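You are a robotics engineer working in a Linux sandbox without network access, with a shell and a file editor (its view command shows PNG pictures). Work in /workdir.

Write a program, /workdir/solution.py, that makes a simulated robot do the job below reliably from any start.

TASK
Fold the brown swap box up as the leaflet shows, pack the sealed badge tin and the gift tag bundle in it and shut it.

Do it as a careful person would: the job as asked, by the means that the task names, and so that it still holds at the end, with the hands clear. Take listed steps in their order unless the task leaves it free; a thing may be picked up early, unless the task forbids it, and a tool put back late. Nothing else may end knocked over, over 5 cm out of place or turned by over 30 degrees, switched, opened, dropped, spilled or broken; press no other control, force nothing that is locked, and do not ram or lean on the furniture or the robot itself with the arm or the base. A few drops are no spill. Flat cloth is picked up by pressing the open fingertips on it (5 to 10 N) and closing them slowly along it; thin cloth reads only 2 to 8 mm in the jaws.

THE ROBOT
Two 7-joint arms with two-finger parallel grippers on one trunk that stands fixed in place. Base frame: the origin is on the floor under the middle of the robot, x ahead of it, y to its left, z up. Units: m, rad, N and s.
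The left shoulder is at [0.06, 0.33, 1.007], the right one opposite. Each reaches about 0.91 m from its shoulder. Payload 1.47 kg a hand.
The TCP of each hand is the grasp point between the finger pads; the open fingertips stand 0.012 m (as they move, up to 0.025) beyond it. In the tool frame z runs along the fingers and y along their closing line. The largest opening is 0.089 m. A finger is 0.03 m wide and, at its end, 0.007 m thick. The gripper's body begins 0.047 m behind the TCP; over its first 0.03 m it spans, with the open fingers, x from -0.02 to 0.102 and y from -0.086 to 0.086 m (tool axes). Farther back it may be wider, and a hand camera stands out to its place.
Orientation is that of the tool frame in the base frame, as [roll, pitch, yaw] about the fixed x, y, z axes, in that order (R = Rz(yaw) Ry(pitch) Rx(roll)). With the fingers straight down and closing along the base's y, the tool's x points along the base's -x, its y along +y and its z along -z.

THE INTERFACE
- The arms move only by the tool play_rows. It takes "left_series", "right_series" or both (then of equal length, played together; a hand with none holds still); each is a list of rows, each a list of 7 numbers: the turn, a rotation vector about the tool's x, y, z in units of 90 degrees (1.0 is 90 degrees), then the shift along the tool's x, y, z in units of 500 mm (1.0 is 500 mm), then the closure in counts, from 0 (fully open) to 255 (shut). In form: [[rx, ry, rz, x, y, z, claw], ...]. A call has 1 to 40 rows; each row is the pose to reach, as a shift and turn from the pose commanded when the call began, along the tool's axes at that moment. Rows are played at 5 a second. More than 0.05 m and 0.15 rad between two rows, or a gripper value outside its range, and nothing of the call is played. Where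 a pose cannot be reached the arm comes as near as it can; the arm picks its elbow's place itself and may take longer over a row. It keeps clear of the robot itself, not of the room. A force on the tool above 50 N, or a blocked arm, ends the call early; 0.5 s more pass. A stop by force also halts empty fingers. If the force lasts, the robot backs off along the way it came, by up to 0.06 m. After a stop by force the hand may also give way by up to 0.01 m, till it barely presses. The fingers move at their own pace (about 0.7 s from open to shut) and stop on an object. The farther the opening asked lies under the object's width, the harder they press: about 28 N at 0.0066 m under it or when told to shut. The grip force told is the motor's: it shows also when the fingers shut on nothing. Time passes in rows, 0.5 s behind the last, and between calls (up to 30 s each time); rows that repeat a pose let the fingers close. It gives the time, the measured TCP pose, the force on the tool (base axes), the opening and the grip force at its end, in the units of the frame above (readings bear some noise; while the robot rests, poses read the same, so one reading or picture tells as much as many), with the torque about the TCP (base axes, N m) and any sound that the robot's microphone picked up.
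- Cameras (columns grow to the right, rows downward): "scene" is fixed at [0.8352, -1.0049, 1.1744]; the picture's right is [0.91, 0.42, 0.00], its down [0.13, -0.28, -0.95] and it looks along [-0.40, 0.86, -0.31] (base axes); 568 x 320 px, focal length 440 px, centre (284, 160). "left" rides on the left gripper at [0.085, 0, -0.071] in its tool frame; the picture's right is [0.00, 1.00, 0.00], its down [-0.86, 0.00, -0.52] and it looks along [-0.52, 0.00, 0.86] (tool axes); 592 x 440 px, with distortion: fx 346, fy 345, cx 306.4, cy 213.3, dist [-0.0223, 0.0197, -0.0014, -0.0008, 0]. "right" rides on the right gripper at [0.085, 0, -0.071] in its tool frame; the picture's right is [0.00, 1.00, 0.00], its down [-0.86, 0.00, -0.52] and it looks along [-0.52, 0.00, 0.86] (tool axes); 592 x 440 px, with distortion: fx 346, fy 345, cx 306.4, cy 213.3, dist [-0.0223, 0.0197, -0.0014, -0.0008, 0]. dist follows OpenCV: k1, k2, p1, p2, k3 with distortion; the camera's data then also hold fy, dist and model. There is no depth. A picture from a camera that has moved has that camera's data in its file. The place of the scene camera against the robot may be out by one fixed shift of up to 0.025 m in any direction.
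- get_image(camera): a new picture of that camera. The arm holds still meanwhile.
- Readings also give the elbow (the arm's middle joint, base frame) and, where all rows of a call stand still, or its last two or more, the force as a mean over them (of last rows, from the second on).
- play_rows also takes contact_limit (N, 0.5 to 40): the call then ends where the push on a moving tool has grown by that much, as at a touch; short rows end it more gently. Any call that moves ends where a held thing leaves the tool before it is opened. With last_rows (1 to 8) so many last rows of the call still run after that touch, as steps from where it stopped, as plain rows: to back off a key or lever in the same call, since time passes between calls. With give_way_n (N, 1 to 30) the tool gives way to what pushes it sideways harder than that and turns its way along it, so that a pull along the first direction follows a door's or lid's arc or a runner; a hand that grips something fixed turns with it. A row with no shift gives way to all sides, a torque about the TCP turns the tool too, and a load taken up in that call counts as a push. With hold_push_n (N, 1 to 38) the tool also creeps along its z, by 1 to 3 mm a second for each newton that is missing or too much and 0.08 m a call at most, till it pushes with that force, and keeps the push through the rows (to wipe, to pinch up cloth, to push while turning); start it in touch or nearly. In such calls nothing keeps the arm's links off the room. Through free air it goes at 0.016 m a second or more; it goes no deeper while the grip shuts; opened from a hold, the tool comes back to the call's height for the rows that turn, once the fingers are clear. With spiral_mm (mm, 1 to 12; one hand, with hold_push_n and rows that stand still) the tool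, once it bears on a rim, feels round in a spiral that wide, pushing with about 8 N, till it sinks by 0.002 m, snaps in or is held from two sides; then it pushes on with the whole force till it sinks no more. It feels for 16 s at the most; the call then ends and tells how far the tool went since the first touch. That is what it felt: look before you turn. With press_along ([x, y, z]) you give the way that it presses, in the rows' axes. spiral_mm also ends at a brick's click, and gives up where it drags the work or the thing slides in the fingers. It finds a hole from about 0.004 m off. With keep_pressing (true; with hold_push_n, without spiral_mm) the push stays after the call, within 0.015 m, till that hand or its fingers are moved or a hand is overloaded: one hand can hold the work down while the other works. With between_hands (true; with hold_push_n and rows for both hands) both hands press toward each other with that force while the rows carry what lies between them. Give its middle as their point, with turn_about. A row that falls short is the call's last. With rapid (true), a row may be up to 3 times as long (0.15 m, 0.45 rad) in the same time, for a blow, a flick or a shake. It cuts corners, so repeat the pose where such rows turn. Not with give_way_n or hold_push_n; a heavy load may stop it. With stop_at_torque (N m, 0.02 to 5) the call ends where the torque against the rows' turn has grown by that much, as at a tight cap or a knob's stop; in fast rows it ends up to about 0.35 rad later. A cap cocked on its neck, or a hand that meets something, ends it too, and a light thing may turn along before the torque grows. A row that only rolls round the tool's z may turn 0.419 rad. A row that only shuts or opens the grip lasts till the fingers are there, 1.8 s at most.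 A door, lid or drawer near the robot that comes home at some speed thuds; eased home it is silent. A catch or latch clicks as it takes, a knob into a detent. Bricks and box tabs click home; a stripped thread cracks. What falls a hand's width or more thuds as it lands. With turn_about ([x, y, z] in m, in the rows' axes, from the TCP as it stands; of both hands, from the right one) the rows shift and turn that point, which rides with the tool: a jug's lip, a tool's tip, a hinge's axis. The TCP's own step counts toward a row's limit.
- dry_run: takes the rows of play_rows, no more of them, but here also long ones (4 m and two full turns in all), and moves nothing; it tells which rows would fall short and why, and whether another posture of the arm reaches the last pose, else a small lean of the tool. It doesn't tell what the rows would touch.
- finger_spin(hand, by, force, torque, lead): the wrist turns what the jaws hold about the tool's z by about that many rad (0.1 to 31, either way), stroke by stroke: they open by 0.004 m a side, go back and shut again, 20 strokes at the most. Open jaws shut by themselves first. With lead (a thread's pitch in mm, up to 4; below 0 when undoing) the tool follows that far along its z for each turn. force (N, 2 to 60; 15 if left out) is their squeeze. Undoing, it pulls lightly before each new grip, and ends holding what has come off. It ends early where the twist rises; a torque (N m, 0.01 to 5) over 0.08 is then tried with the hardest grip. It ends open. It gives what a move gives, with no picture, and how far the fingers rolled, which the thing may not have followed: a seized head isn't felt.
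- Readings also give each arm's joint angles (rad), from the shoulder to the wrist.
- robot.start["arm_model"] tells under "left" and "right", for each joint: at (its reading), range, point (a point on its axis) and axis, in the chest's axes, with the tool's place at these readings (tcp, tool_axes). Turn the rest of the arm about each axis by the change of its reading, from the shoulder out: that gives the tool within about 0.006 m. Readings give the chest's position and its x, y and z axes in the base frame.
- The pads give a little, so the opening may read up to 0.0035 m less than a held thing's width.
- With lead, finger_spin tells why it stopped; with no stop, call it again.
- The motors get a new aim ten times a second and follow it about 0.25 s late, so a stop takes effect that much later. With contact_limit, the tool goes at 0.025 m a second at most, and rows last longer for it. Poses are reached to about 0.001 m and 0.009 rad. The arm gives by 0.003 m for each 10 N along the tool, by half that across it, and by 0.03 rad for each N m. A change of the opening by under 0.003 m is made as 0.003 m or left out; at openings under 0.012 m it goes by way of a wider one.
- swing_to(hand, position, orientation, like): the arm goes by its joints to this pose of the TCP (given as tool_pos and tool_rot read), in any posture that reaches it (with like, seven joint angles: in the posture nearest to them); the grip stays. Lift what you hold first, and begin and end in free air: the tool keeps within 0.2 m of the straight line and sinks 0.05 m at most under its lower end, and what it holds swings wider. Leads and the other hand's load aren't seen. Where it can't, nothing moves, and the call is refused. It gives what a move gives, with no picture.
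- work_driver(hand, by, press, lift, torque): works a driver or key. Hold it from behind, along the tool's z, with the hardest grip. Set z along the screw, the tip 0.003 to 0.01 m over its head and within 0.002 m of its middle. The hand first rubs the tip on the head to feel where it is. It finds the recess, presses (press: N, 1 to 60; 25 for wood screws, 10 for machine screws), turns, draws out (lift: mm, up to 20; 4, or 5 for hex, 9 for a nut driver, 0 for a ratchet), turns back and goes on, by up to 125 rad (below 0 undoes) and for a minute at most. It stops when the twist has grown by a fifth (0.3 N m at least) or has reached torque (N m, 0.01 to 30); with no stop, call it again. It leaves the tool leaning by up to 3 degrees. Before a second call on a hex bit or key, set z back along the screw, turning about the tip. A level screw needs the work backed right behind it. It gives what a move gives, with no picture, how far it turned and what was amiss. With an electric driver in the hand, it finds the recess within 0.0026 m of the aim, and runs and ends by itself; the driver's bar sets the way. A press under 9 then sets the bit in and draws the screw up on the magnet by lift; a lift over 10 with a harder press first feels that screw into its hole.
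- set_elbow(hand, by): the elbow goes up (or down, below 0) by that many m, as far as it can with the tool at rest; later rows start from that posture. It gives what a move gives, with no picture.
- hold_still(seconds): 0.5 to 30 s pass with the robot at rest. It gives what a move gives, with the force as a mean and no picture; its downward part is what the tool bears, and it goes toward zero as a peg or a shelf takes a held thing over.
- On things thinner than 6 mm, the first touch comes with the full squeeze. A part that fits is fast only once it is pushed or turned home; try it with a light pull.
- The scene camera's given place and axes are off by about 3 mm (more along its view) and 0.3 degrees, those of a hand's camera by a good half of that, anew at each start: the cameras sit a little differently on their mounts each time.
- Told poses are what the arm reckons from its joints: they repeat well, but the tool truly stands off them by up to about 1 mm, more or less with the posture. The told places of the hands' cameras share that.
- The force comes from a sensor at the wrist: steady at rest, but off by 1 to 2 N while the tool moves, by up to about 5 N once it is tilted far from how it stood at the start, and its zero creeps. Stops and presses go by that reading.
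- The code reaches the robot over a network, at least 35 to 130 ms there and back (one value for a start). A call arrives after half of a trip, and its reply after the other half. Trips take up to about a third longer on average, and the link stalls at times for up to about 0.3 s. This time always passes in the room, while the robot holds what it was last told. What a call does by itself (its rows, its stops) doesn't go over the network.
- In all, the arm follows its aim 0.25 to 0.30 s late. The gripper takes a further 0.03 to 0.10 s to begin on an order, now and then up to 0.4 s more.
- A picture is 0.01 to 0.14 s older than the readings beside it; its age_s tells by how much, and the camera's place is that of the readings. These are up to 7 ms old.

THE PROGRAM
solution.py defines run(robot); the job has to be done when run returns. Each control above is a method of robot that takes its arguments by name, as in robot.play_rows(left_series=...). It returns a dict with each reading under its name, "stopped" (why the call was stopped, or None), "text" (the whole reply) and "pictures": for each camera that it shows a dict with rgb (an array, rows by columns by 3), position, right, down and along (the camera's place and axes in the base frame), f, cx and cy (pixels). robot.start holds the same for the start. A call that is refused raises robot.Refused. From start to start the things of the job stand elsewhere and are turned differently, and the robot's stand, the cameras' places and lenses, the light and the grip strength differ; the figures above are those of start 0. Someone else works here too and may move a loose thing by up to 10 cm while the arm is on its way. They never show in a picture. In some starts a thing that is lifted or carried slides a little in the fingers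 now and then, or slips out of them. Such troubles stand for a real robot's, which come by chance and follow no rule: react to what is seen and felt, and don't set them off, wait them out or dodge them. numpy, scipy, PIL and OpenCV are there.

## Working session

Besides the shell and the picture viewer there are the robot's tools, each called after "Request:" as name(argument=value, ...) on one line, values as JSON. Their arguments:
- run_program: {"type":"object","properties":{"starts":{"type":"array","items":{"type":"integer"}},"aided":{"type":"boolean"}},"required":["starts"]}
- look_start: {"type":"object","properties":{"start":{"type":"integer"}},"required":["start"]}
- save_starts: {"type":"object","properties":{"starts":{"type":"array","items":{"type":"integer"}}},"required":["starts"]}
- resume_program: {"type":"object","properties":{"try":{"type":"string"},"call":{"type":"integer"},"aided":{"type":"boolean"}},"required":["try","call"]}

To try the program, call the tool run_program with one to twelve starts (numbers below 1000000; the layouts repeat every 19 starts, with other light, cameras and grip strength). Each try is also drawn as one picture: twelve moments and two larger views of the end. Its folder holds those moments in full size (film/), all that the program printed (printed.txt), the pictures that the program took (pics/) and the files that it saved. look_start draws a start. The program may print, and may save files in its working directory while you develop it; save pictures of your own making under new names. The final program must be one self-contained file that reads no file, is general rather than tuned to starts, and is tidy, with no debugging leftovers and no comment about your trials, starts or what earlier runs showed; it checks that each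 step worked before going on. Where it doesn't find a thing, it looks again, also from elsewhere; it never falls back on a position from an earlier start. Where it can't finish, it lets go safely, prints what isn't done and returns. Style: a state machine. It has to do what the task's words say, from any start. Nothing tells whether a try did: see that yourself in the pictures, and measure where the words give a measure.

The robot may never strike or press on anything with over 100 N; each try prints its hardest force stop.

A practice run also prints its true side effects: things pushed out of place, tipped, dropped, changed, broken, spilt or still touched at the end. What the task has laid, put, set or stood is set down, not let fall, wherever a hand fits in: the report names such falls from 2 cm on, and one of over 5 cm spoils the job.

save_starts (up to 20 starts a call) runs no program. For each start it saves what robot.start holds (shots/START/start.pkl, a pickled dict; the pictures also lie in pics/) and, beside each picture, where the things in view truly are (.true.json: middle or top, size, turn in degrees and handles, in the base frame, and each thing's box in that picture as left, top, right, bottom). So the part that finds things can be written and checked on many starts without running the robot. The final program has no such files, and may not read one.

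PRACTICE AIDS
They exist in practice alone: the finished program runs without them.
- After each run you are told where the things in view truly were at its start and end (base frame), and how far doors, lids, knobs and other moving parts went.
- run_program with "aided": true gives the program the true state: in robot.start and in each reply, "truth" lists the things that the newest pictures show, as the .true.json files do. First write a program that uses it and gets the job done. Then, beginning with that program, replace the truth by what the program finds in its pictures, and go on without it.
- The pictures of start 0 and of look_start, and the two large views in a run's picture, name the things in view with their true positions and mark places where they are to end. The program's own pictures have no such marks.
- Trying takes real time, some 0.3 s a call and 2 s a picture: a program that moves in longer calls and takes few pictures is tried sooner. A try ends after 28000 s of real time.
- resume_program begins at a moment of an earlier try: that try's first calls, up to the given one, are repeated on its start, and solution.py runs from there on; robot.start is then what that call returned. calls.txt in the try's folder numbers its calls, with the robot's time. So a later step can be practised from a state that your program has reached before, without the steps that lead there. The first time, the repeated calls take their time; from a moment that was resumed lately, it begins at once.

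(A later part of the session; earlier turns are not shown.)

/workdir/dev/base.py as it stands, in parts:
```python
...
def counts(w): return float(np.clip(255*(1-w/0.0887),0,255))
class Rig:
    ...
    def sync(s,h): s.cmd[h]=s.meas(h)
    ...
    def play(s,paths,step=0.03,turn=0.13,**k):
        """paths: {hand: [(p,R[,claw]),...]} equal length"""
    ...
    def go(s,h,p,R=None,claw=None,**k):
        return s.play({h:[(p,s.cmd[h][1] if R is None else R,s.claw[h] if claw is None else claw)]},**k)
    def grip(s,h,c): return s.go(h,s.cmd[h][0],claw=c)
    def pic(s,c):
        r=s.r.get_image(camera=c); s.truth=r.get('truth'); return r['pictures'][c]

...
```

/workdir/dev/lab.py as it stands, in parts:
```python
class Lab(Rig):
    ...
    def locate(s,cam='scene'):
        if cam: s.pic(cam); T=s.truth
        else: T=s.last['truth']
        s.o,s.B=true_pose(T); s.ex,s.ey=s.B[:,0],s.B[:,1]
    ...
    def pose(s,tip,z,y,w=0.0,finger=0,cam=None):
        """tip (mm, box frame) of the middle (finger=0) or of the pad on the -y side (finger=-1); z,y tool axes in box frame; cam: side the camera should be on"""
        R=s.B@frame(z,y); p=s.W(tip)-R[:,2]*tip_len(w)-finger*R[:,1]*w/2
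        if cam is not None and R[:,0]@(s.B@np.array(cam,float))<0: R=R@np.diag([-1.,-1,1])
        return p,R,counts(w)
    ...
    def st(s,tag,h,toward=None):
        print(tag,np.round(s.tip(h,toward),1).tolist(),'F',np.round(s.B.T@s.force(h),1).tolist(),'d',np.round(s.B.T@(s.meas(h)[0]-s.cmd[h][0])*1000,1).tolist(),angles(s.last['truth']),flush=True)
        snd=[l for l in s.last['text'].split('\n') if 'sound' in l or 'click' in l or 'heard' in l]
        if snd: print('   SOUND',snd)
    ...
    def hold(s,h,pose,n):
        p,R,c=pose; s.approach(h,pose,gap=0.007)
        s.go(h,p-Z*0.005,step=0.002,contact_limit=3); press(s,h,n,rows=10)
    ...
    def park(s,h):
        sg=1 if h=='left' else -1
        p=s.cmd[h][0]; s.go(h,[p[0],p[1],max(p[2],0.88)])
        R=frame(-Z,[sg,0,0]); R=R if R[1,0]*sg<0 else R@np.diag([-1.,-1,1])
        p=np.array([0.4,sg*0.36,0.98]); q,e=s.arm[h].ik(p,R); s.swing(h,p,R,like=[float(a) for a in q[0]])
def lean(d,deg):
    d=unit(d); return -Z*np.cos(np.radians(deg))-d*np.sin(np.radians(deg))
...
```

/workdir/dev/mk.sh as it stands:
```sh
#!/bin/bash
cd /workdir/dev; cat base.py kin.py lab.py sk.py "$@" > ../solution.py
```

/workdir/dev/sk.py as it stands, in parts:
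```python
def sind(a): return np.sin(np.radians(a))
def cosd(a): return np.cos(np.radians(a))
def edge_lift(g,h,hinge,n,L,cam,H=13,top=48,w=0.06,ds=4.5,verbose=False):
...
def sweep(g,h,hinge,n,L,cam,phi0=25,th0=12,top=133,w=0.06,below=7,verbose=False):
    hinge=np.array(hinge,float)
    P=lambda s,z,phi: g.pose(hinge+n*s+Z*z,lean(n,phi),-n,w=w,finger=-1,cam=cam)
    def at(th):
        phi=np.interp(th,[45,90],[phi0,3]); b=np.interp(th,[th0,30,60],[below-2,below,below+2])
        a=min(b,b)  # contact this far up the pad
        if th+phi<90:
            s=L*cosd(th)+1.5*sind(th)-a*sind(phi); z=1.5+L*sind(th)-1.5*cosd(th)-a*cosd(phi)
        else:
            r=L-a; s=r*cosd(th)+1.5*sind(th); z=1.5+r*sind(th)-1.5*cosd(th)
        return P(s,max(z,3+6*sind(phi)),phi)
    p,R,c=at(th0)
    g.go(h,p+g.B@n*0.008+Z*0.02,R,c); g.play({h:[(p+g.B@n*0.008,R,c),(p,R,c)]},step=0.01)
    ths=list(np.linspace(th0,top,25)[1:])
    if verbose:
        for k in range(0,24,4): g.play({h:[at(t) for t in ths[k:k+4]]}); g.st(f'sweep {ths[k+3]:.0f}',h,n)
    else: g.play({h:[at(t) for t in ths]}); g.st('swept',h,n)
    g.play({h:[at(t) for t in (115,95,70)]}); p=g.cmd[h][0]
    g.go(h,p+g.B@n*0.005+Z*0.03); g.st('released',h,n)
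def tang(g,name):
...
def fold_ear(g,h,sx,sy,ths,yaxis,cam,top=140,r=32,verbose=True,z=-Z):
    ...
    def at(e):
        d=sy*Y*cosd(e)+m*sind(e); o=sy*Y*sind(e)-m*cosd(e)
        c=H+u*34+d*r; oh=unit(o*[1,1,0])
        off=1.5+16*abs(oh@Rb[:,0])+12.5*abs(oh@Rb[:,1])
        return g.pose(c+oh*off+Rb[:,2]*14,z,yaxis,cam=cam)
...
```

Request:
resume_program(try="021_start10", call=108, aided=true)

```text
start 10: the program ran to its end; ended at 178 s after 24 calls; force stops 0; side effects: swap box is still touched; swap box inner is still touched; picture: runs/022_start10/film.png
truly, at the start (base frame, m): brown swap box middle [0.553, 0.015, 0.736], turned -22.0 degrees; sealed badge tin middle [0.817, 0.031, 0.743], turned -119.0 degrees; brown swap box inside top [0.554, 0.016, 0.738], turned -22.0 degrees; gift tag bundle middle [0.451, 0.208, 0.743], turned -78.0 degrees; brown swap box left lid wing middle [0.544, 0.228, 0.736], turned to 0.0 degrees (shut 90.0, open 0.0); brown swap box left back ear middle [0.499, 0.142, 0.736], turned to 0.0 degrees (shut 90.0, open 0.0); brown swap box inner wall middle [0.498, -0.122, 0.736], turned to 0.0 degrees (shut 90.0, open 0.0); brown swap box wall top middle [0.507, -0.099, 0.736], turned to 0.0 degrees (shut 90.0, open 0.0); brown swap box front wall middle [0.517, -0.076, 0.736], turned to -0.0 degrees (shut 90.0, open 0.0); brown swap box lid middle [0.625, 0.192, 0.736], turned to 0.0 degrees (shut 90.0, open 0.0); brown swap box lid flap middle [0.658, 0.274, 0.736], turned to 0.0 degrees (shut 90.0, open 0.0); brown swap box left front ear middle [0.425, -0.042, 0.736], turned to -0.0 degrees (shut 90.0, open 0.0); brown swap box back wall middle [0.59, 0.106, 0.736], turned to -0.0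 degrees (shut 90.0, open 0.0); brown swap box right front ear middle [0.607, -0.115, 0.736], turned to -0.0 degrees (shut 90.0, open 0.0); brown swap box left side middle [0.462, 0.051, 0.736], turned to 0.0 degrees (shut 90.0, open 0.0); tape measure case middle [0.319, 0.007, 0.771], turned -30.0 degrees
truly, at the end (base frame, m): brown swap box middle [0.561, 0.014, 0.736], turned -23.0 degrees; sealed badge tin middle [0.817, 0.031, 0.743], turned -119.0 degrees; brown swap box inside top [0.562, 0.016, 0.738], turned -23.0 degrees; gift tag bundle middle [0.451, 0.208, 0.743], turned -78.0 degrees; brown swap box inner wall middle [0.54, -0.036, 0.798], turned to 46.8 degrees (shut 90.0, open 0.0); brown swap box back wall middle [0.599, 0.105, 0.737], turned to 0.2 degrees (shut 90.0, open 0.0); brown swap box wall top middle [0.533, -0.053, 0.783], turned to 5.6 degrees (shut 90.0, open 0.0); brown swap box front wall middle [0.532, -0.055, 0.758], turned to 94.5 degrees (shut 90.0, open 0.0); brown swap box right front ear middle [0.595, -0.071, 0.768], turned to 106.7 degrees (shut 90.0, open 0.0); brown swap box left front ear middle [0.477, -0.021, 0.768], turned to 106.2 degrees (shut 90.0, open 0.0); brown swap box left back ear middle [0.519, 0.138, 0.755], turned to 0.1 degrees (shut 90.0, open 0.0); brown swap box right back ear middle [0.679, 0.07, 0.755], turned to 0.1 degrees (shut 90.0, open 0.0); brown swap box left side middle [0.481, 0.048, 0.756], turned to 61.5 degrees (shut 90.0, open 0.0); brown swap box right side middle [0.641, -0.02, 0.755], turned to 60.3 degrees (shut 90.0, open 0.0); brown swap box lid middle [0.636, 0.19, 0.737], turned to -0.2 degrees (shut 90.0, open 0.0); brown swap box left lid wing middle [0.556, 0.227, 0.737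], turned to -0.0 degrees (shut 90.0, open 0.0)
truly, parts that move: brown swap box left lid wing turns from 90 (shut) to 0 (open) degrees: 0 at the start, 0 to 0 on the way, -0 at the end; brown swap box left back ear turns from 90 (shut) to 0 (open) degrees: 0 at the start, 0 to 0.1 on the way, 0.1 at the end; brown swap box inner wall turns from 90 (shut) to 0 (open) degrees: 0 at the start, 0 to 68.7 on the way, 46.8 at the end; brown swap box wall top turns from 90 (shut) to 0 (open) degrees: 0 at the start, -1.7 to 15 on the way, 5.6 at the end; brown swap box front wall turns from 90 (shut) to 0 (open) degrees: -0 at the start, -0.1 to 107.6 on the way, 94.5 at the end; brown swap box lid turns from 90 (shut) to 0 (open) degrees: 0 at the start, -0.2 to 0 on the way, -0.2 at the end; brown swap box lid flap turns from 90 (shut) to 0 (open) degrees: 0 at the start, 0 to 0 on the way, 0 at the end; brown swap box left front ear turns from 90 (shut) to 0 (open) degrees: -0 at the start, -0 to 147.6 on the way, 106.2 at the end
under [0.2, -156.2, 5.7] F [-0.1, 0.3, -0.4] d [0.2, 0.5, -0.2] LS=60 RS=58 LFE=74 RFE=82 FW=1 WT=1 IW=32 |561,15,-23
ramp [0.4, -135.5, 20.5] F [-0.1, -0.9, -0.1] d [0.3, 0.3, 0.3] LS=60 RS=58 LFE=74 RFE=82 FW=6 WT=6 IW=50 |561,15,-23
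grip [0.6, -133.7, 20.5] F [1.1, 3.5, 0.5] d [0.5, 1.7, 0.0] LS=60 RS=58 LFE=74 RFE=82 FW=6 WT=6 IW=52 |561,15,-23
0.0029
fw 15 [0.3, -130.3, 31.6] F [0.9, 4.0, -4.6] d [0.2, 1.3, -2.2] LS=60 RS=58 LFE=74 RFE=82 FW=18 WT=6 IW=46 |561,15,-23
fw 30 [0.1, -124.4, 43.6] F [0.4, 2.3, -4.7] d [0.0, -0.0, -2.5] LS=60 RS=58 LFE=74 RFE=82 FW=31 WT=5 IW=40 |561,14,-23 tilt 1 z 0.737
fw 50 [0.1, -110.7, 57.4] F [-0.8, 0.6, -4.8] d [-0.0, 0.1, -1.9] LS=60 RS=58 LFE=74 RFE=82 FW=51 WT=3 IW=31 BW=1 |561,14,-23 tilt 1 z 0.737
fw 70 [0.4, -94.1, 66.5] F [0.1, -0.8, -5.5] d [0.4, -0.7, -1.3] LS=60 RS=58 LFE=78 RFE=82 FW=70 WT=1 IW=22 BW=1 |561,14,-23 tilt 1 z 0.738
fw 90 [0.5, -75.1, 69.9] F [-0.0, -2.7, -5.1] d [0.4, -1.0, -0.6] LS=60 RS=58 LFE=90 RFE=90 FW=90 WT=-2 IW=12 BW=1 |561,14,-23 tilt 1 z 0.738
open [0.9, -74.6, 71.1] F [1.6, -1.3, 1.8] d [1.0, -0.3, 0.6] LS=60 RS=58 LFE=84 RFE=84 FW=77 WT=4 IW=42 |561,14,-23
roll 30 [0.6, -62.4, 75.0] F [0.6, -0.8, 1.1] d [0.7, -0.7, 1.0] LS=60 RS=58 LFE=90 RFE=91 FW=84 WT=5 IW=43 |561,14,-23
roll 50 [0.5, -51.9, 69.1] F [0.4, -0.8, 3.2] d [0.6, 0.7, 2.1] LS=60 RS=58 LFE=99 RFE=100 FW=89 WT=7 IW=51 |561,14,-23
roll 70 [0.4, -45.1, 60.7] F [0.5, -0.3, 4.4] d [0.4, 1.3, 3.3] LS=63 RS=61 LFE=116 RFE=117 FW=98 WT=8 IW=54 |561,14,-23
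roll 90 [0.5, -45.6, 51.2] F [-2.3, -4.9, 9.6] d [0.6, -0.6, 4.9] LS=65 RS=66 LFE=133 RFE=130 FW=104 WT=11 IW=54 |561,14,-23
roll 110 [1.8, -46.3, 37.0] F [0.6, -1.8, 4.2] d [1.8, -0.2, 2.1] LS=65 RS=65 LFE=145 RFE=145 FW=107 WT=13 IW=60 |561,14,-23
roll 130 [2.1, -47.6, 32.0] F [1.1, 2.4, 9.7] d [1.8, 3.8, 7.5] LS=64 RS=64 LFE=148 RFE=148 FW=108 WT=13 IW=61 |561,14,-23
  !! stopped in row 4 (right hand): the held thing left the tool; the commanded  []
released [-0.2, -52.3, 66.5] F [0.1, 0.4, 2.4] d [0.0, 0.0, 0.0] LS=62 RS=60 LFE=107 RFE=107 FW=95 WT=6 IW=47 |561,14,-23
```

```bash
cd /workdir
cat > dev/e15.py <<'EOF'
def run(robot):
    g=Lab(robot); g.locate()
    h='right'; n=-Y; hinge=n*76.5
    def P(s,z,phi,w=0.03,f=-1): return g.pose(hinge+n*s+Z*z,lean(n,phi),-n,w=w,finger=f,cam=X)
    e=lambda a: np.array([cosd(a),sind(a)])
    def Q(al,roll): return np.array([0,1.5])+43.1*e(al)+6.9*e(al+np.interp(roll,[0,60,140,180],[0,10,20,90]))
    def on(al,roll,r,w):
        t=al+roll; q=Q(al,roll)+r*e(t)+1.5*e(t-90)
        return P(q[0],q[1],90-t,w)
    g.go(h,*P(100,26,30)); g.play({h:[P(100,6,30),P(80,6,30)]},step=0.01); g.st('under',h,n)
    g.play({h:[P(72,12,28),on(5,58,19,0.03)]},step=0.005); g.st('ramp',h,n)
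    g.play({h:[on(5,58,19,w) for w in (0.02,0.01,0.003)]}); g.grip(h,255); g.st('grip',h,n); print(g.last['right_width'])
    def ong(al,roll): p,R,c=on(al,roll,19,0.003); return p,R,255
    for a in (85,110,130):
        g.play({h:[ong(3,t) for t in np.linspace(a-20,a,4)]}); g.st(f'pre {a}',h,n)
    g.pic('scene')
    for a in (30,60,90):
        g.play({h:[ong(t,133-t) for t in np.linspace(a-22,a,4)]}); g.st(f'fw {a}',h,n)
    g.pic('scene')
    g.play({h:[ong(t,60) for t in (70,60,50,45)]}); g.st('back',h,n)
    p,R=g.cmd[h]; g.grip(h,counts(0.05)); g.st('open',h,n)
    g.go(h,p-R[:,2]*0.05,R,0); g.st('away',h,n)
    g.pic('scene'); g.pic('right')
EOF
dev/mk.sh e15.py
```

```text
(no output)
```

Request:
resume_program(try="021_start10", call=108, aided=true)

```text
start 10: the program ran to its end; ended at 171 s after 19 calls; force stops 0; side effects: swap box is still touched; picture: runs/023_start10/film.png
truly, at the start (base frame, m): brown swap box middle [0.553, 0.015, 0.736], turned -22.0 degrees; sealed badge tin middle [0.817, 0.031, 0.743], turned -119.0 degrees; brown swap box inside top [0.554, 0.016, 0.738], turned -22.0 degrees; gift tag bundle middle [0.451, 0.208, 0.743], turned -78.0 degrees; brown swap box left lid wing middle [0.544, 0.228, 0.736], turned to 0.0 degrees (shut 90.0, open 0.0); brown swap box left back ear middle [0.499, 0.142, 0.736], turned to 0.0 degrees (shut 90.0, open 0.0); brown swap box inner wall middle [0.498, -0.122, 0.736], turned to 0.0 degrees (shut 90.0, open 0.0); brown swap box wall top middle [0.507, -0.099, 0.736], turned to 0.0 degrees (shut 90.0, open 0.0); brown swap box front wall middle [0.517, -0.076, 0.736], turned to -0.0 degrees (shut 90.0, open 0.0); brown swap box lid middle [0.625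, 0.192, 0.736], turned to 0.0 degrees (shut 90.0, open 0.0); brown swap box lid flap middle [0.658, 0.274, 0.736], turned to 0.0 degrees (shut 90.0, open 0.0); brown swap box left front ear middle [0.425, -0.042, 0.736], turned to -0.0 degrees (shut 90.0, open 0.0); brown swap box back wall middle [0.59, 0.106, 0.736], turned to -0.0 degrees (shut 90.0, open 0.0); brown swap box right front ear middle [0.607, -0.115, 0.736], turned to -0.0 degrees (shut 90.0, open 0.0); brown swap box left side middle [0.462, 0.051, 0.736], turned to 0.0 degrees (shut 90.0, open 0.0); tape measure case middle [0.319, 0.007, 0.771], turned -30.0 degrees
truly, at the end (base frame, m): brown swap box middle [0.561, 0.014, 0.736], turned -23.0 degrees; sealed badge tin middle [0.817, 0.031, 0.743], turned -119.0 degrees; brown swap box inside top [0.562, 0.016, 0.738], turned -23.0 degrees; gift tag bundle middle [0.451, 0.208, 0.743], turned -78.0 degrees; brown swap box back wall middle [0.6, 0.105, 0.737], turned to 0.0 degrees (shut 90.0, open 0.0); brown swap box inner wall middle [0.518, -0.09, 0.79], turned to 53.3 degrees (shut 90.0, open 0.0); brown swap box left back ear middle [0.519, 0.138, 0.755], turned to 0.1 degrees (shut 90.0, open 0.0); brown swap box right back ear middle [0.68, 0.07, 0.755], turned to 0.1 degrees (shut 90.0, open 0.0); brown swap box wall top middle [0.518, -0.089, 0.767], turned to 1.1 degrees (shut 90.0, open 0.0); brown swap box left side middle [0.481, 0.048, 0.755], turned to 59.5 degrees (shut 90.0, open 0.0); brown swap box right side middle [0.643, -0.02, 0.755], turned to 57.8 degrees (shut 90.0, open 0.0); brown swap box front wall middle [0.525, -0.071, 0.75], turned to 40.1 degrees (shut 90.0, open 0.0); brown swap box left front ear middle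 [0.47, -0.035, 0.768], turned to 74.2 degrees (shut 90.0, open 0.0); brown swap box right front ear middle [0.592, -0.082, 0.769], turned to 82.4 degrees (shut 90.0, open 0.0); brown swap box lid middle [0.636, 0.191, 0.737], turned to -0.0 degrees (shut 90.0, open 0.0); brown swap box left lid wing middle [0.555, 0.228, 0.737], turned to -0.0 degrees (shut 90.0, open 0.0)
truly, parts that move: brown swap box left lid wing turns from 90 (shut) to 0 (open) degrees: 0 at the start, 0 to 0 on the way, -0 at the end; brown swap box left back ear turns from 90 (shut) to 0 (open) degrees: 0 at the start, 0 to 0.1 on the way, 0.1 at the end; brown swap box inner wall turns from 90 (shut) to 0 (open) degrees: 0 at the start, 0 to 118.3 on the way, 53.3 at the end; brown swap box wall top turns from 90 (shut) to 0 (open) degrees: 0 at the start, 0 to 10.9 on the way, 1.1 at the end; brown swap box front wall turns from 90 (shut) to 0 (open) degrees: -0 at the start, -0 to 82.1 on the way, 40.1 at the end; brown swap box lid turns from 90 (shut) to 0 (open) degrees: 0 at the start, -0.1 to 0 on the way, -0 at the end; brown swap box lid flap turns from 90 (shut) to 0 (open) degrees: 0 at the start, 0 to 0 on the way, 0 at the end; brown swap box left front ear turns from 90 (shut) to 0 (open) degrees: -0 at the start, -0 to 88.8 on the way, 74.2 at the end
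under [0.7, -156.5, 5.5] F [-0.3, 0.5, -0.6] d [0.8, 0.1, -0.4] LS=60 RS=58 LFE=74 RFE=82 FW=1 WT=1 IW=32 |561,15,-23
ramp [0.6, -136.4, 23.1] F [1.4, -1.5, -0.3] d [0.6, 0.1, 0.0] LS=60 RS=58 LFE=74 RFE=82 FW=7 WT=6 IW=48 |561,15,-23
grip [-0.0, -135.3, 23.1] F [-0.3, 2.4, 0.3] d [-0.0, 0.7, -0.2] LS=60 RS=58 LFE=74 RFE=82 FW=7 WT=6 IW=49 |561,15,-23
0.0029
pre 85 [0.5, -128.7, 24.5] F [-0.4, 0.7, 0.7] d [0.5, -0.2, -0.1] LS=60 RS=58 LFE=74 RFE=82 FW=5 WT=11 IW=72 |561,15,-23
pre 110 [0.8, -120.9, 24.5] F [1.6, -0.7, 0.9] d [0.8, -0.8, 0.4] LS=60 RS=58 LFE=74 RFE=82 FW=5 WT=11 IW=96 |561,15,-23
pre 130 [0.4, -115.3, 21.1] F [1.1, -2.4, 1.5] d [0.5, -1.2, -0.2] LS=60 RS=58 LFE=74 RFE=82 FW=4 WT=10 IW=118 |561,15,-23
fw 30 [0.6, -108.7, 41.5] F [0.6, -3.4, -0.6] d [0.8, -1.9, -1.4] LS=60 RS=58 LFE=74 RFE=82 FW=30 WT=8 IW=95 |561,15,-23
fw 60 [0.3, -89.4, 59.6] F [1.8, -2.7, -0.4] d [0.4, -1.0, -0.7] LS=60 RS=58 LFE=75 RFE=82 FW=61 WT=4 IW=68 |561,15,-23
  !!  ['right hand out of reach, approached as far as the arm can: row 4 (row 4: the arm is stretched; short by 0.007 m and 0.0 rad)']
fw 90 [0.3, -72.6, 65.1] F [3.0, -2.3, -2.6] d [0.0, 0.0, 0.0] LS=60 RS=58 LFE=89 RFE=90 FW=82 WT=2 IW=49 |561,15,-23
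back [0.1, -105.4, 57.4] F [2.1, 0.9, -2.6] d [-0.2, 2.2, 1.0] LS=60 RS=58 LFE=74 RFE=82 FW=51 WT=1 IW=53 |561,14,-23
open [-0.6, -127.7, 65.0] F [0.6, 0.2, -0.2] d [-1.0, 2.0, 0.7] LS=60 RS=58 LFE=74 RFE=82 FW=40 WT=1 IW=53 |561,14,-23
away [-0.4, -130.8, 127.7] F [0.3, 0.1, -0.3] d [-0.7, 1.7, 0.1] LS=60 RS=58 LFE=74 RFE=82 FW=40 WT=1 IW=53 |561,14,-23
```

```bash
cd /workdir; tail -1 runs/023*/calls.txt
cat > dev/e16.py <<'EOF'
def run(robot):
    g=Lab(robot); g.locate()
    h='right'; n=-Y; hinge=n*76.5
    def P(s,z,phi,w=0.03,f=1): return g.pose(hinge+n*s+Z*z,lean(n,phi),-n,w=w,finger=f,cam=X)
    e=lambda a: np.array([cosd(a),sind(a)])
    def Q(al,roll): return np.array([0,1.5])+43.1*e(al)+6.9*e(al+np.interp(roll,[0,60,140,180],[0,5,15,80]))
    def on(al,roll,r,w=None):
        t=al+roll; q=Q(al,roll)+r*e(t)+1.5*e(t-90); s=q[0]+6*np.clip((190-t)/20,0,1)
        return P(s,q[1],0,min(0.08,max((2.5-s)/1000,0.008)) if w is None else w)
    g.go(h,*P(55,100,0,0.08)); g.go(h,*P(55,64,0,0.08)); g.st('start',h,-n)
    for al,ro,w in [(42,55,.08),(55,60,.08),(68,70,.08),(80,88,.07),(86,105,.055),(88,120,None),(90,135,None),(90,150,None),(90,165,None)]:
        g.go(h,*on(al,ro,30 if ro<110 else 27,w),step=0.005); g.st(f'at {al} {ro}',h,-n)
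        if ro in (88,135): g.pic('right')
    g.go(h,*P(-8,20,0,0.0095),step=0.005); g.st('pinch',h,-n); print(g.last['text'])
    g.grip(h,255); g.st('shut',h,-n); print(g.last['text'])
    g.pic('scene'); g.pic('right')
EOF
dev/mk.sh e16.py
```

```text
127 171.3 s get_image
```

Request:
resume_program(try="023_start10", call=127, aided=true)

```text
start 10: the program ran to its end; ended at 189 s after 18 calls; force stops 0; side effects: swap box is still touched; swap box front is still touched; swap box inner is still touched; picture: runs/024_start10/film.png
truly, at the start (base frame, m): brown swap box middle [0.553, 0.015, 0.736], turned -22.0 degrees; sealed badge tin middle [0.817, 0.031, 0.743], turned -119.0 degrees; brown swap box inside top [0.554, 0.016, 0.738], turned -22.0 degrees; gift tag bundle middle [0.451, 0.208, 0.743], turned -78.0 degrees; brown swap box left lid wing middle [0.544, 0.228, 0.736], turned to 0.0 degrees (shut 90.0, open 0.0); brown swap box left back ear middle [0.499, 0.142, 0.736], turned to 0.0 degrees (shut 90.0, open 0.0); brown swap box inner wall middle [0.498, -0.122, 0.736], turned to 0.0 degrees (shut 90.0, open 0.0); brown swap box wall top middle [0.507, -0.099, 0.736], turned to 0.0 degrees (shut 90.0, open 0.0); brown swap box front wall middle [0.517, -0.076, 0.736], turned to -0.0 degrees (shut 90.0, open 0.0); brown swap box lid middle [0.625, 0.192, 0.736], turned to 0.0 degrees (shut 90.0, open 0.0); brown swap box lid flap middle [0.658, 0.274, 0.736], turned to 0.0 degrees (shut 90.0, open 0.0); brown swap box left front ear middle [0.425, -0.042, 0.736], turned to -0.0 degrees (shut 90.0, open 0.0); brown swap box back wall middle [0.59, 0.106, 0.736], turned to -0.0 degrees (shut 90.0, open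 0.0); brown swap box right front ear middle [0.607, -0.115, 0.736], turned to -0.0 degrees (shut 90.0, open 0.0); brown swap box left side middle [0.462, 0.051, 0.736], turned to 0.0 degrees (shut 90.0, open 0.0); tape measure case middle [0.319, 0.007, 0.771], turned -30.0 degrees
truly, at the end (base frame, m): brown swap box middle [0.561, 0.014, 0.736], turned -23.0 degrees; sealed badge tin middle [0.817, 0.031, 0.743], turned -119.0 degrees; brown swap box inside top [0.562, 0.016, 0.738], turned -23.0 degrees; gift tag bundle middle [0.451, 0.208, 0.743], turned -78.0 degrees; brown swap box wall top middle [0.534, -0.05, 0.783], turned to 1.1 degrees (shut 90.0, open 0.0); brown swap box inner wall middle [0.543, -0.03, 0.79], turned to 69.9 degrees (shut 90.0, open 0.0); brown swap box front wall middle [0.533, -0.053, 0.758], turned to 98.4 degrees (shut 90.0, open 0.0); brown swap box back wall middle [0.6, 0.105, 0.737], turned to 0.0 degrees (shut 90.0, open 0.0); brown swap box right front ear middle [0.598, -0.065, 0.766], turned to 121.3 degrees (shut 90.0, open 0.0); brown swap box left front ear middle [0.481, -0.017, 0.765], turned to 118.9 degrees (shut 90.0, open 0.0); brown swap box left back ear middle [0.521, 0.137, 0.756], turned to 0.1 degrees (shut 90.0, open 0.0); brown swap box right back ear middle [0.678, 0.071, 0.756], turned to 0.1 degrees (shut 90.0, open 0.0); brown swap box left side middle [0.484, 0.047, 0.757], turned to 68.2 degrees (shut 90.0, open 0.0); brown swap box right side middle [0.64, -0.019, 0.756], turned to 66.0 degrees (shut 90.0, open 0.0); brown swap box lid middle [0.636, 0.191, 0.737], turned to -0.0 degrees (shut 90.0, open 0.0); brown swap box left lid wing middle [0.555, 0.227, 0.737], turned to -0.0 degrees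 (shut 90.0, open 0.0)
truly, parts that move: brown swap box left lid wing turns from 90 (shut) to 0 (open) degrees: 0 at the start, 0 to 0 on the way, -0 at the end; brown swap box left back ear turns from 90 (shut) to 0 (open) degrees: 0 at the start, 0 to 0.1 on the way, 0.1 at the end; brown swap box inner wall turns from 90 (shut) to 0 (open) degrees: 0 at the start, 0 to 118.3 on the way, 69.9 at the end; brown swap box wall top turns from 90 (shut) to 0 (open) degrees: 0 at the start, 0 to 10.9 on the way, 1.1 at the end; brown swap box front wall turns from 90 (shut) to 0 (open) degrees: -0 at the start, -0 to 98.6 on the way, 98.4 at the end; brown swap box lid turns from 90 (shut) to 0 (open) degrees: 0 at the start, -0.1 to 0 on the way, -0 at the end; brown swap box lid flap turns from 90 (shut) to 0 (open) degrees: 0 at the start, 0 to 0 on the way, 0 at the end; brown swap box left front ear turns from 90 (shut) to 0 (open) degrees: -0 at the start, -0 to 118.9 on the way, 118.9 at the end
1 RFE=95 FW=67 WT=4 IW=87 |561,14,-23
at 88 120 [0.4, -50.1, 45.3] F [0.3, -0.6, 8.5] d [0.5, 1.3, 5.2] LS=66 RS=64 LFE=113 RFE=115 FW=93 WT=2 IW=72 |561,14,-23
at 90 135 [0.9, -49.7, 41.9] F [-0.2, 0.0, 11.2] d [0.9, 3.7, 8.5] LS=68 RS=65 LFE=117 RFE=120 FW=97 WT=2 IW=70 |561,14,-23
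at 90 150 [0.7, -52.0, 39.6] F [-1.6, -1.1, 15.7] d [0.7, 4.3, 11.5] LS=68 RS=66 LFE=118 RFE=121 FW=98 WT=1 IW=69 |561,14,-23
at 90 165 [0.9, -51.7, 39.4] F [-3.8, -1.7, 23.2] d [0.8, 6.5, 16.3] LS=68 RS=66 LFE=119 RFE=121 FW=99 WT=1 IW=69 |561,14,-23
pinch [1.0, -51.9, 39.4] F [-2.9, 1.3, 26.2] d [0.8, 8.8, 19.2] LS=68 RS=66 LFE=119 RFE=121 FW=98 WT=1 IW=70 |561,14,-23
clock: 187.9
left_tool_pos: [0.5812, 0.0624, 0.7587]
left_tool_rot: [2.412, -0.023, -0.379]
left_wrist_force: [1.4, 1.9, 26.6]
left_still pressing with: 28
left_ft_torque: [-0.12, 0.06, -0.07]
left_width: 0.0
left_gripper_force: 22.5
left_joint angles: [-0.04, 0.805, 0.356, 1.67, 0.613, 0.904, -0.597]
left_elbow: [0.3062, 0.322, 1.1749]
right_tool_pos: [0.5371, -0.0453, 0.799]
right_tool_rot: [-3.119, -0.01, -0.393]
right_wrist_force: [-2.2, 2.3, 26.2]
right_ft_torque: [0.05, 0.11, -0.04]
right_width: 0.0239
right_gripper_force: 21.4
right_joint angles: [0.654, 0.492, -0.129, 1.901, 0.099, 0.73, 0.86]
right_elbow: [0.211, -0.223, 1.24]
right joints allow a turn about the tool's z of: [2.793, -4.538]
chest position: [-0.0009, 0.0, 1.0071]
chest axes: [[1.0, 0.0, 0.001], [0.0, 1.0, -0.0001], [-0.001, 0.0001, 1.0]]
shut [0.9, -52.0, 39.4] F [-2.9, 1.0, 26.1] d [0.7, 8.8, 19.2] LS=68 RS=66 LFE=119 RFE=121 FW=98 WT=1 IW=70 |561,14,-23
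clock: 188.8
left_tool_pos: [0.5812, 0.0624, 0.7587]
left_tool_rot: [2.412, -0.023, -0.379]
left_wrist_force: [1.4, 2.0, 26.6]
left_mean force: [1.4, 1.96, 26.6]
left_still pressing with: 28
left_ft_torque: [-0.13, 0.07, -0.07]
left_width: 0.0
left_gripper_force: 22.3
left_joint angles: [-0.04, 0.805, 0.356, 1.67, 0.613, 0.904, -0.597]
left_elbow: [0.3062, 0.322, 1.1749]
right_tool_pos: [0.537, -0.0453, 0.799]
right_tool_rot: [-3.119, -0.01, -0.393]
right_wrist_force: [-2.3, 2.1, 26.1]
right_mean force: [-2.21, 2.23, 26.11]
right_ft_torque: [0.06, 0.07, -0.05]
right_width: 0.0239
right_gripper_force: 20.9
right_joint angles: [0.654, 0.492, -0.129, 1.902, 0.099, 0.73, 0.86]
right_elbow: [0.21, -0.2229, 1.241]
right joints allow a turn about the tool's z of: [2.793, -4.538]
chest position: [-0.0009, 0.0, 1.0071]
chest axes: [[1.0, 0.0, 0.001], [0.0, 1.0, -0.0001], [-0.001, 0.0001, 1.0]]
```

```bash
cd /workdir; cut -c1-200 $(ls -d runs/* | tail -1)/printed.txt | grep -v "^left_\|^chest\|elbow\|joint\|tool_"
```

```text
start [-0.7, -131.9, 63.4] F [0.7, -0.3, 0.1] d [-0.6, -0.3, -0.5] LS=60 RS=58 LFE=74 RFE=82 FW=40 WT=1 IW=53 |561,14,-23
at 42 55 [-0.7, -117.2, 65.9] F [0.8, -0.5, 0.1] d [-0.6, 0.0, 0.7] LS=60 RS=58 LFE=74 RFE=82 FW=44 WT=1 IW=61 |561,14,-23
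at 55 60 [-0.3, -99.5, 70.9] F [0.3, -0.1, 0.4] d [-0.3, -0.1, 0.4] LS=60 RS=58 LFE=74 RFE=82 FW=51 WT=2 IW=65 |561,14,-23
at 68 70 [-0.4, -79.3, 69.7] F [-0.6, -1.0, 1.2] d [-0.3, -0.1, 0.4] LS=60 RS=58 LFE=80 RFE=82 FW=64 WT=3 IW=73 |561,14,-23
at 80 88 [0.4, -59.9, 60.4] F [0.3, -0.3, 2.9] d [0.4, 0.8, 1.5] LS=62 RS=60 LFE=90 RFE=92 FW=69 WT=4 IW=82 |561,14,-23
at 86 105 [0.6, -48.1, 48.7] F [0.8, -0.9, 2.7] d [0.6, 0.1, 1.3] LS=64 RS=61 LFE=91 RFE=95 FW=67 WT=4 IW=87 |561,14,-23
at 88 120 [0.4, -50.1, 45.3] F [0.3, -0.6, 8.5] d [0.5, 1.3, 5.2] LS=66 RS=64 LFE=113 RFE=115 FW=93 WT=2 IW=72 |561,14,-23
at 90 135 [0.9, -49.7, 41.9] F [-0.2, 0.0, 11.2] d [0.9, 3.7, 8.5] LS=68 RS=65 LFE=117 RFE=120 FW=97 WT=2 IW=70 |561,14,-23
at 90 150 [0.7, -52.0, 39.6] F [-1.6, -1.1, 15.7] d [0.7, 4.3, 11.5] LS=68 RS=66 LFE=118 RFE=121 FW=98 WT=1 IW=69 |561,14,-23
at 90 165 [0.9, -51.7, 39.4] F [-3.8, -1.7, 23.2] d [0.8, 6.5, 16.3] LS=68 RS=66 LFE=119 RFE=121 FW=99 WT=1 IW=69 |561,14,-23
pinch [1.0, -51.9, 39.4] F [-2.9, 1.3, 26.2] d [0.8, 8.8, 19.2] LS=68 RS=66 LFE=119 RFE=121 FW=98 WT=1 IW=70 |561,14,-23
clock: 187.9
right_wrist_force: [-2.2, 2.3, 26.2]
right_ft_torque: [0.05, 0.11, -0.04]
right_width: 0.0239
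right_gripper_force: 21.4
shut [0.9, -52.0, 39.4] F [-2.9, 1.0, 26.1] d [0.7, 8.8, 19.2] LS=68 RS=66 LFE=119 RFE=121 FW=98 WT=1 IW=70 |561,14,-23
clock: 188.8
right_wrist_force: [-2.3, 2.1, 26.1]
right_mean force: [-2.21, 2.23, 26.11]
right_ft_torque: [0.06, 0.07, -0.05]
right_width: 0.0239
right_gripper_force: 20.9
```

```bash
cd /workdir
cat >> dev/sk.py <<'EOF'
E2=lambda a: np.array([cosd(a),sind(a)])
def front_up(g,h,cam=X):
    n=-Y; hinge=n*76.5
    edge_lift(g,h,n*121,n,45,cam,H=14,top=55,ds=4.5)
    g.locate(None)
    def P(s,z,phi,w=0.03,f=-1): return g.pose(hinge+n*s+Z*z,lean(n,phi),-n,w=w,finger=f,cam=cam)
    def Q(al,roll): return np.array([0,1.5])+43.1*E2(al)+6.9*E2(al+np.interp(roll,[0,60],[0,10]))
    def on(al,roll,r,w):
        t=al+roll; q=Q(al,roll)+r*E2(t)+1.5*E2(t-90)
        return P(q[0],q[1],90-t,w)
    g.go(h,*P(100,26,30)); g.play({h:[P(100,6,30),P(80,6,30),P(72,12,28),on(5,58,19,0.03)]},step=0.008)
    g.play({h:[on(5,58,19,w) for w in (0.02,0.01,0.003)]}); g.grip(h,255); g.st('grip',h,n)
    def ong(al,roll): p,R,c=on(al,roll,19,0.003); return p,R,255
    g.play({h:[ong(3,t) for t in np.linspace(65,130,10)]}); g.st('pre',h,n)
    g.play({h:[ong(t,133-t*1.3) for t in np.linspace(10,75,10)]}); g.st('fw',h,n)
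    g.play({h:[ong(t,55) for t in (60,50,40)]})
    p,R=g.cmd[h]; g.grip(h,counts(0.05)); g.go(h,p-R[:,2]*0.05,R,0); g.st('away',h,n)
def lift_off(g,h,d=0.08):
    g.sync(h); p,R=g.cmd[h]; g.go(h,p+Z*0.04); g.sync(h); g.go(h,g.cmd[h][0]+Z*(d-0.04))
EOF
cat > dev/e17.py <<'EOF'
def run(robot):
    g=Lab(robot); g.locate()
    lift_off(g,'left'); g.park('left')
    g.hold('right',g.pose((0,-20,3),lean(-Y,35),Y,cam=X),8); g.locate(None)
    fold_ear(g,'left',-1,1,60,X,Y,top=165,r=29,verbose=False)
    fold_ear(g,'left',1,1,58,X,Y,top=165,r=29,verbose=False,z=lean(-X,10))
    g.park('left'); lift_off(g,'right'); g.park('right'); g.locate()
    g.hold('left',g.pose((0,30,3),lean(Y,35),Y,cam=X),28); g.locate(None); g.st('hold','left')
    front_up(g,'right')
    lift_off(g,'left'); g.pic('scene')
EOF
dev/mk.sh e17.py
```

```text
(no output)
```

Request:
resume_program(try="019_start10", call=86, aided=true)

```text
start 10: the program ran to its end; ended at 226 s after 60 calls; force stops 0; side effects: none; picture: runs/025_start10/film.png
truly, at the start (base frame, m): brown swap box middle [0.553, 0.015, 0.736], turned -22.0 degrees; sealed badge tin middle [0.817, 0.031, 0.743], turned -119.0 degrees; brown swap box inside top [0.554, 0.016, 0.738], turned -22.0 degrees; gift tag bundle middle [0.451, 0.208, 0.743], turned -78.0 degrees; brown swap box left lid wing middle [0.544, 0.228, 0.736], turned to 0.0 degrees (shut 90.0, open 0.0); brown swap box left back ear middle [0.499, 0.142, 0.736], turned to 0.0 degrees (shut 90.0, open 0.0); brown swap box inner wall middle [0.498, -0.122, 0.736], turned to 0.0 degrees (shut 90.0, open 0.0); brown swap box wall top middle [0.507, -0.099, 0.736], turned to 0.0 degrees (shut 90.0, open 0.0); brown swap box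 front wall middle [0.517, -0.076, 0.736], turned to -0.0 degrees (shut 90.0, open 0.0); brown swap box lid middle [0.625, 0.192, 0.736], turned to 0.0 degrees (shut 90.0, open 0.0); brown swap box lid flap middle [0.658, 0.274, 0.736], turned to 0.0 degrees (shut 90.0, open 0.0); brown swap box left front ear middle [0.425, -0.042, 0.736], turned to -0.0 degrees (shut 90.0, open 0.0); brown swap box back wall middle [0.59, 0.106, 0.736], turned to -0.0 degrees (shut 90.0, open 0.0); brown swap box right front ear middle [0.607, -0.115, 0.736], turned to -0.0 degrees (shut 90.0, open 0.0); brown swap box left side middle [0.462, 0.051, 0.736], turned to 0.0 degrees (shut 90.0, open 0.0); tape measure case middle [0.319, 0.007, 0.771], turned -30.0 degrees
truly, at the end (base frame, m): brown swap box middle [0.56, 0.015, 0.737], turned -24.0 degrees; sealed badge tin middle [0.817, 0.031, 0.743], turned -119.0 degrees; brown swap box inside top [0.561, 0.017, 0.738], turned -24.0 degrees; gift tag bundle middle [0.451, 0.208, 0.743], turned -78.0 degrees; brown swap box inner wall middle [0.511, -0.095, 0.786], turned to 49.3 degrees (shut 90.0, open 0.0); brown swap box left back ear middle [0.529, 0.111, 0.767], turned to 85.1 degrees (shut 90.0, open 0.0); brown swap box right back ear middle [0.652, 0.056, 0.768], turned to 84.8 degrees (shut 90.0, open 0.0); brown swap box wall top middle [0.513, -0.09, 0.763], turned to 0.4 degrees (shut 90.0, open 0.0); brown swap box back wall middle [0.6, 0.105, 0.737], turned to 0.0 degrees (shut 90.0, open 0.0); brown swap box front wall middle [0.522, -0.071, 0.749], turned to 34.5 degrees (shut 90.0, open 0.0); brown swap box right front ear middle [0.589, -0.082, 0.769], turned to 82.2 degrees (shut 90.0, open 0.0); brown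 swap box left side middle [0.48, 0.05, 0.755], turned to 58.8 degrees (shut 90.0, open 0.0); brown swap box right side middle [0.641, -0.021, 0.755], turned to 56.9 degrees (shut 90.0, open 0.0); brown swap box left front ear middle [0.468, -0.032, 0.768], turned to 74.2 degrees (shut 90.0, open 0.0); brown swap box lid middle [0.637, 0.19, 0.737], turned to -0.0 degrees (shut 90.0, open 0.0); brown swap box left lid wing middle [0.558, 0.228, 0.737], turned to 0.0 degrees (shut 90.0, open 0.0)
truly, parts that move: brown swap box left lid wing turns from 90 (shut) to 0 (open) degrees: 0 at the start, 0 to 0 on the way, 0 at the end; brown swap box left back ear turns from 90 (shut) to 0 (open) degrees: 0 at the start, 0 to 167 on the way, 85.1 at the end; brown swap box inner wall turns from 90 (shut) to 0 (open) degrees: 0 at the start, 0 to 115.2 on the way, 49.3 at the end; brown swap box wall top turns from 90 (shut) to 0 (open) degrees: 0 at the start, 0 to 15 on the way, 0.4 at the end; brown swap box front wall turns from 90 (shut) to 0 (open) degrees: -0 at the start, -0.1 to 75.3 on the way, 34.5 at the end; brown swap box lid turns from 90 (shut) to 0 (open) degrees: 0 at the start, -0.1 to 0 on the way, -0 at the end; brown swap box lid flap turns from 90 (shut) to 0 (open) degrees: 0 at the start, 0 to 0 on the way, 0 at the end; brown swap box left front ear turns from 90 (shut) to 0 (open) degrees: -0 at the start, -0 to 81.1 on the way, 74.2 at the end
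ear 11 [-69.4, 50.4, 20.3] F [0.0, 0.0, 0.2] d [0.3, -0.0, -0.4] LS=60 RS=58 LFE=74 RFE=82 LBE=167 |557,15,-23
released [-79.0, 105.6, 79.3] F [-0.4, -0.1, -0.2] d [-0.4, 0.8, -0.8] LS=59 RS=58 LFE=74 RFE=82 LBE=85 |557,15,-23
ear 11 [72.8, 50.5, 20.6] F [-0.6, -0.1, 0.1] d [-0.6, -0.1, 0.1] LS=59 RS=58 LFE=74 RFE=82 LBE=85 RBE=167 |557,14,-23
released [82.0, 104.9, 80.3] F [-0.3, -0.3, -0.2] d [-0.5, -0.0, -0.1] LS=59 RS=57 LFE=74 RFE=82 LBE=85 RBE=85 |557,14,-23
hold [-0.1, 30.1, 4.1] F [-10.5, 1.3, 28.5] d [0.0, 0.0, 0.0] LS=59 RS=57 LFE=74 RFE=82 LBE=85 RBE=85 |559,13,-23
push [1.0, -166.2, 0.4] F [-1.7, -13.2, 10.8] d [0.0, 0.0, 0.0] LS=59 RS=57 LFE=74 RFE=82 LBE=85 RBE=85 |561,13,-23
top 60 hinge -5.1 [2.0, -138.5, 39.4] F [0.6, -7.7, 9.5] d [0.0, 0.0, 0.0] LS=59 RS=57 LFE=74 RFE=82 LBE=85 RBE=85 WT=9 IW=57 |564,15,-24
off [-0.4, -176.1, 41.6] F [0.5, 0.0, -0.2] d [0.0, 0.0, 0.0] LS=59 RS=57 LFE=74 RFE=82 LBE=85 RBE=85 IW=25 |564,15,-24
grip [0.5, -134.5, 23.8] F [0.3, 2.9, 0.4] d [0.4, 1.3, 0.5] LS=59 RS=57 LFE=74 RFE=82 LBE=85 RBE=85 FW=9 WT=8 IW=46 |564,15,-24
pre [0.9, -117.0, 21.2] F [-1.9, -2.4, 1.5] d [1.0, -2.7, 1.1] LS=59 RS=57 LFE=74 RFE=82 LBE=85 RBE=85 FW=6 WT=11 IW=115 |564,14,-24
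fw [0.8, -85.9, 66.2] F [3.0, -1.8, -6.3] d [0.8, -2.8, -2.0] LS=59 RS=57 LFE=81 RFE=82 LBE=85 RBE=85 FW=75 IW=34 |564,14,-24
away [0.0, -153.4, 119.6] F [0.1, 0.3, 0.0] d [0.1, -2.6, 1.1] LS=59 RS=57 LFE=74 RFE=82 LBE=85 RBE=85 FW=35 IW=49 |563,14,-24
```

```bash
cd /workdir; python3 - <<'EOF'
s=open('dev/sk.py').read()
s=s.replace("""    g.play({h:[at(t) for t in (115,95,70)]}); p=g.cmd[h][0]
    g.go(h,p+g.B@n*0.005+Z*0.03); g.st('released',h,n)""","""    g.play({h:[at(t) for t in (top+10,top+20,top+20)]}); g.st('over',h,n)
    g.play({h:[at(t) for t in (135,125,115,105,95,85,75,65)]}); p=g.cmd[h][0]
    g.go(h,p+g.B@n*0.005+Z*0.03); g.st('released',h,n)""")
open('dev/sk.py','w').write(s)
EOF
cat > dev/e18.py <<'EOF'
def run(robot):
    g=Lab(robot); g.locate()
    g.park('right')
    g.hold('left',g.pose((0,35,3),lean(Y,42),Y,cam=X),28)
    h='right'
    for n in (-X,X):
        g.locate(None)
        edge_lift(g,h,n*76.5-Y*15,n,43.5,-Y)
        g.locate(None)
        sweep(g,h,n*76.5-Y*15,n,43.5,-Y,phi0=25 if n[0]<0 else 15,top=138)
    g.locate(None)
    fold_ear(g,h,1,-1,70,X,-Y,top=155,verbose=False)
    fold_ear(g,h,-1,-1,70,X,-Y,top=155,verbose=False)
    lift_off(g,'left'); g.park('left'); g.locate()
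    g.hold('right',g.pose((0,-20,3),lean(-Y,35),Y,cam=X),8); g.locate(None)
    fold_ear(g,'left',-1,1,68,X,Y,top=160,r=29,verbose=False)
    fold_ear(g,'left',1,1,68,X,Y,top=160,r=29,verbose=False,z=lean(-X,10))
    g.park('left'); lift_off(g,'right'); g.park('right'); g.locate()
    g.hold('left',g.pose((0,30,3),lean(Y,35),Y,cam=X),28); g.locate(None); g.st('hold','left')
    front_up(g,'right')
    lift_off(g,'left'); g.pic('scene')
EOF
dev/mk.sh e18.py
```

```text
(no output)
```

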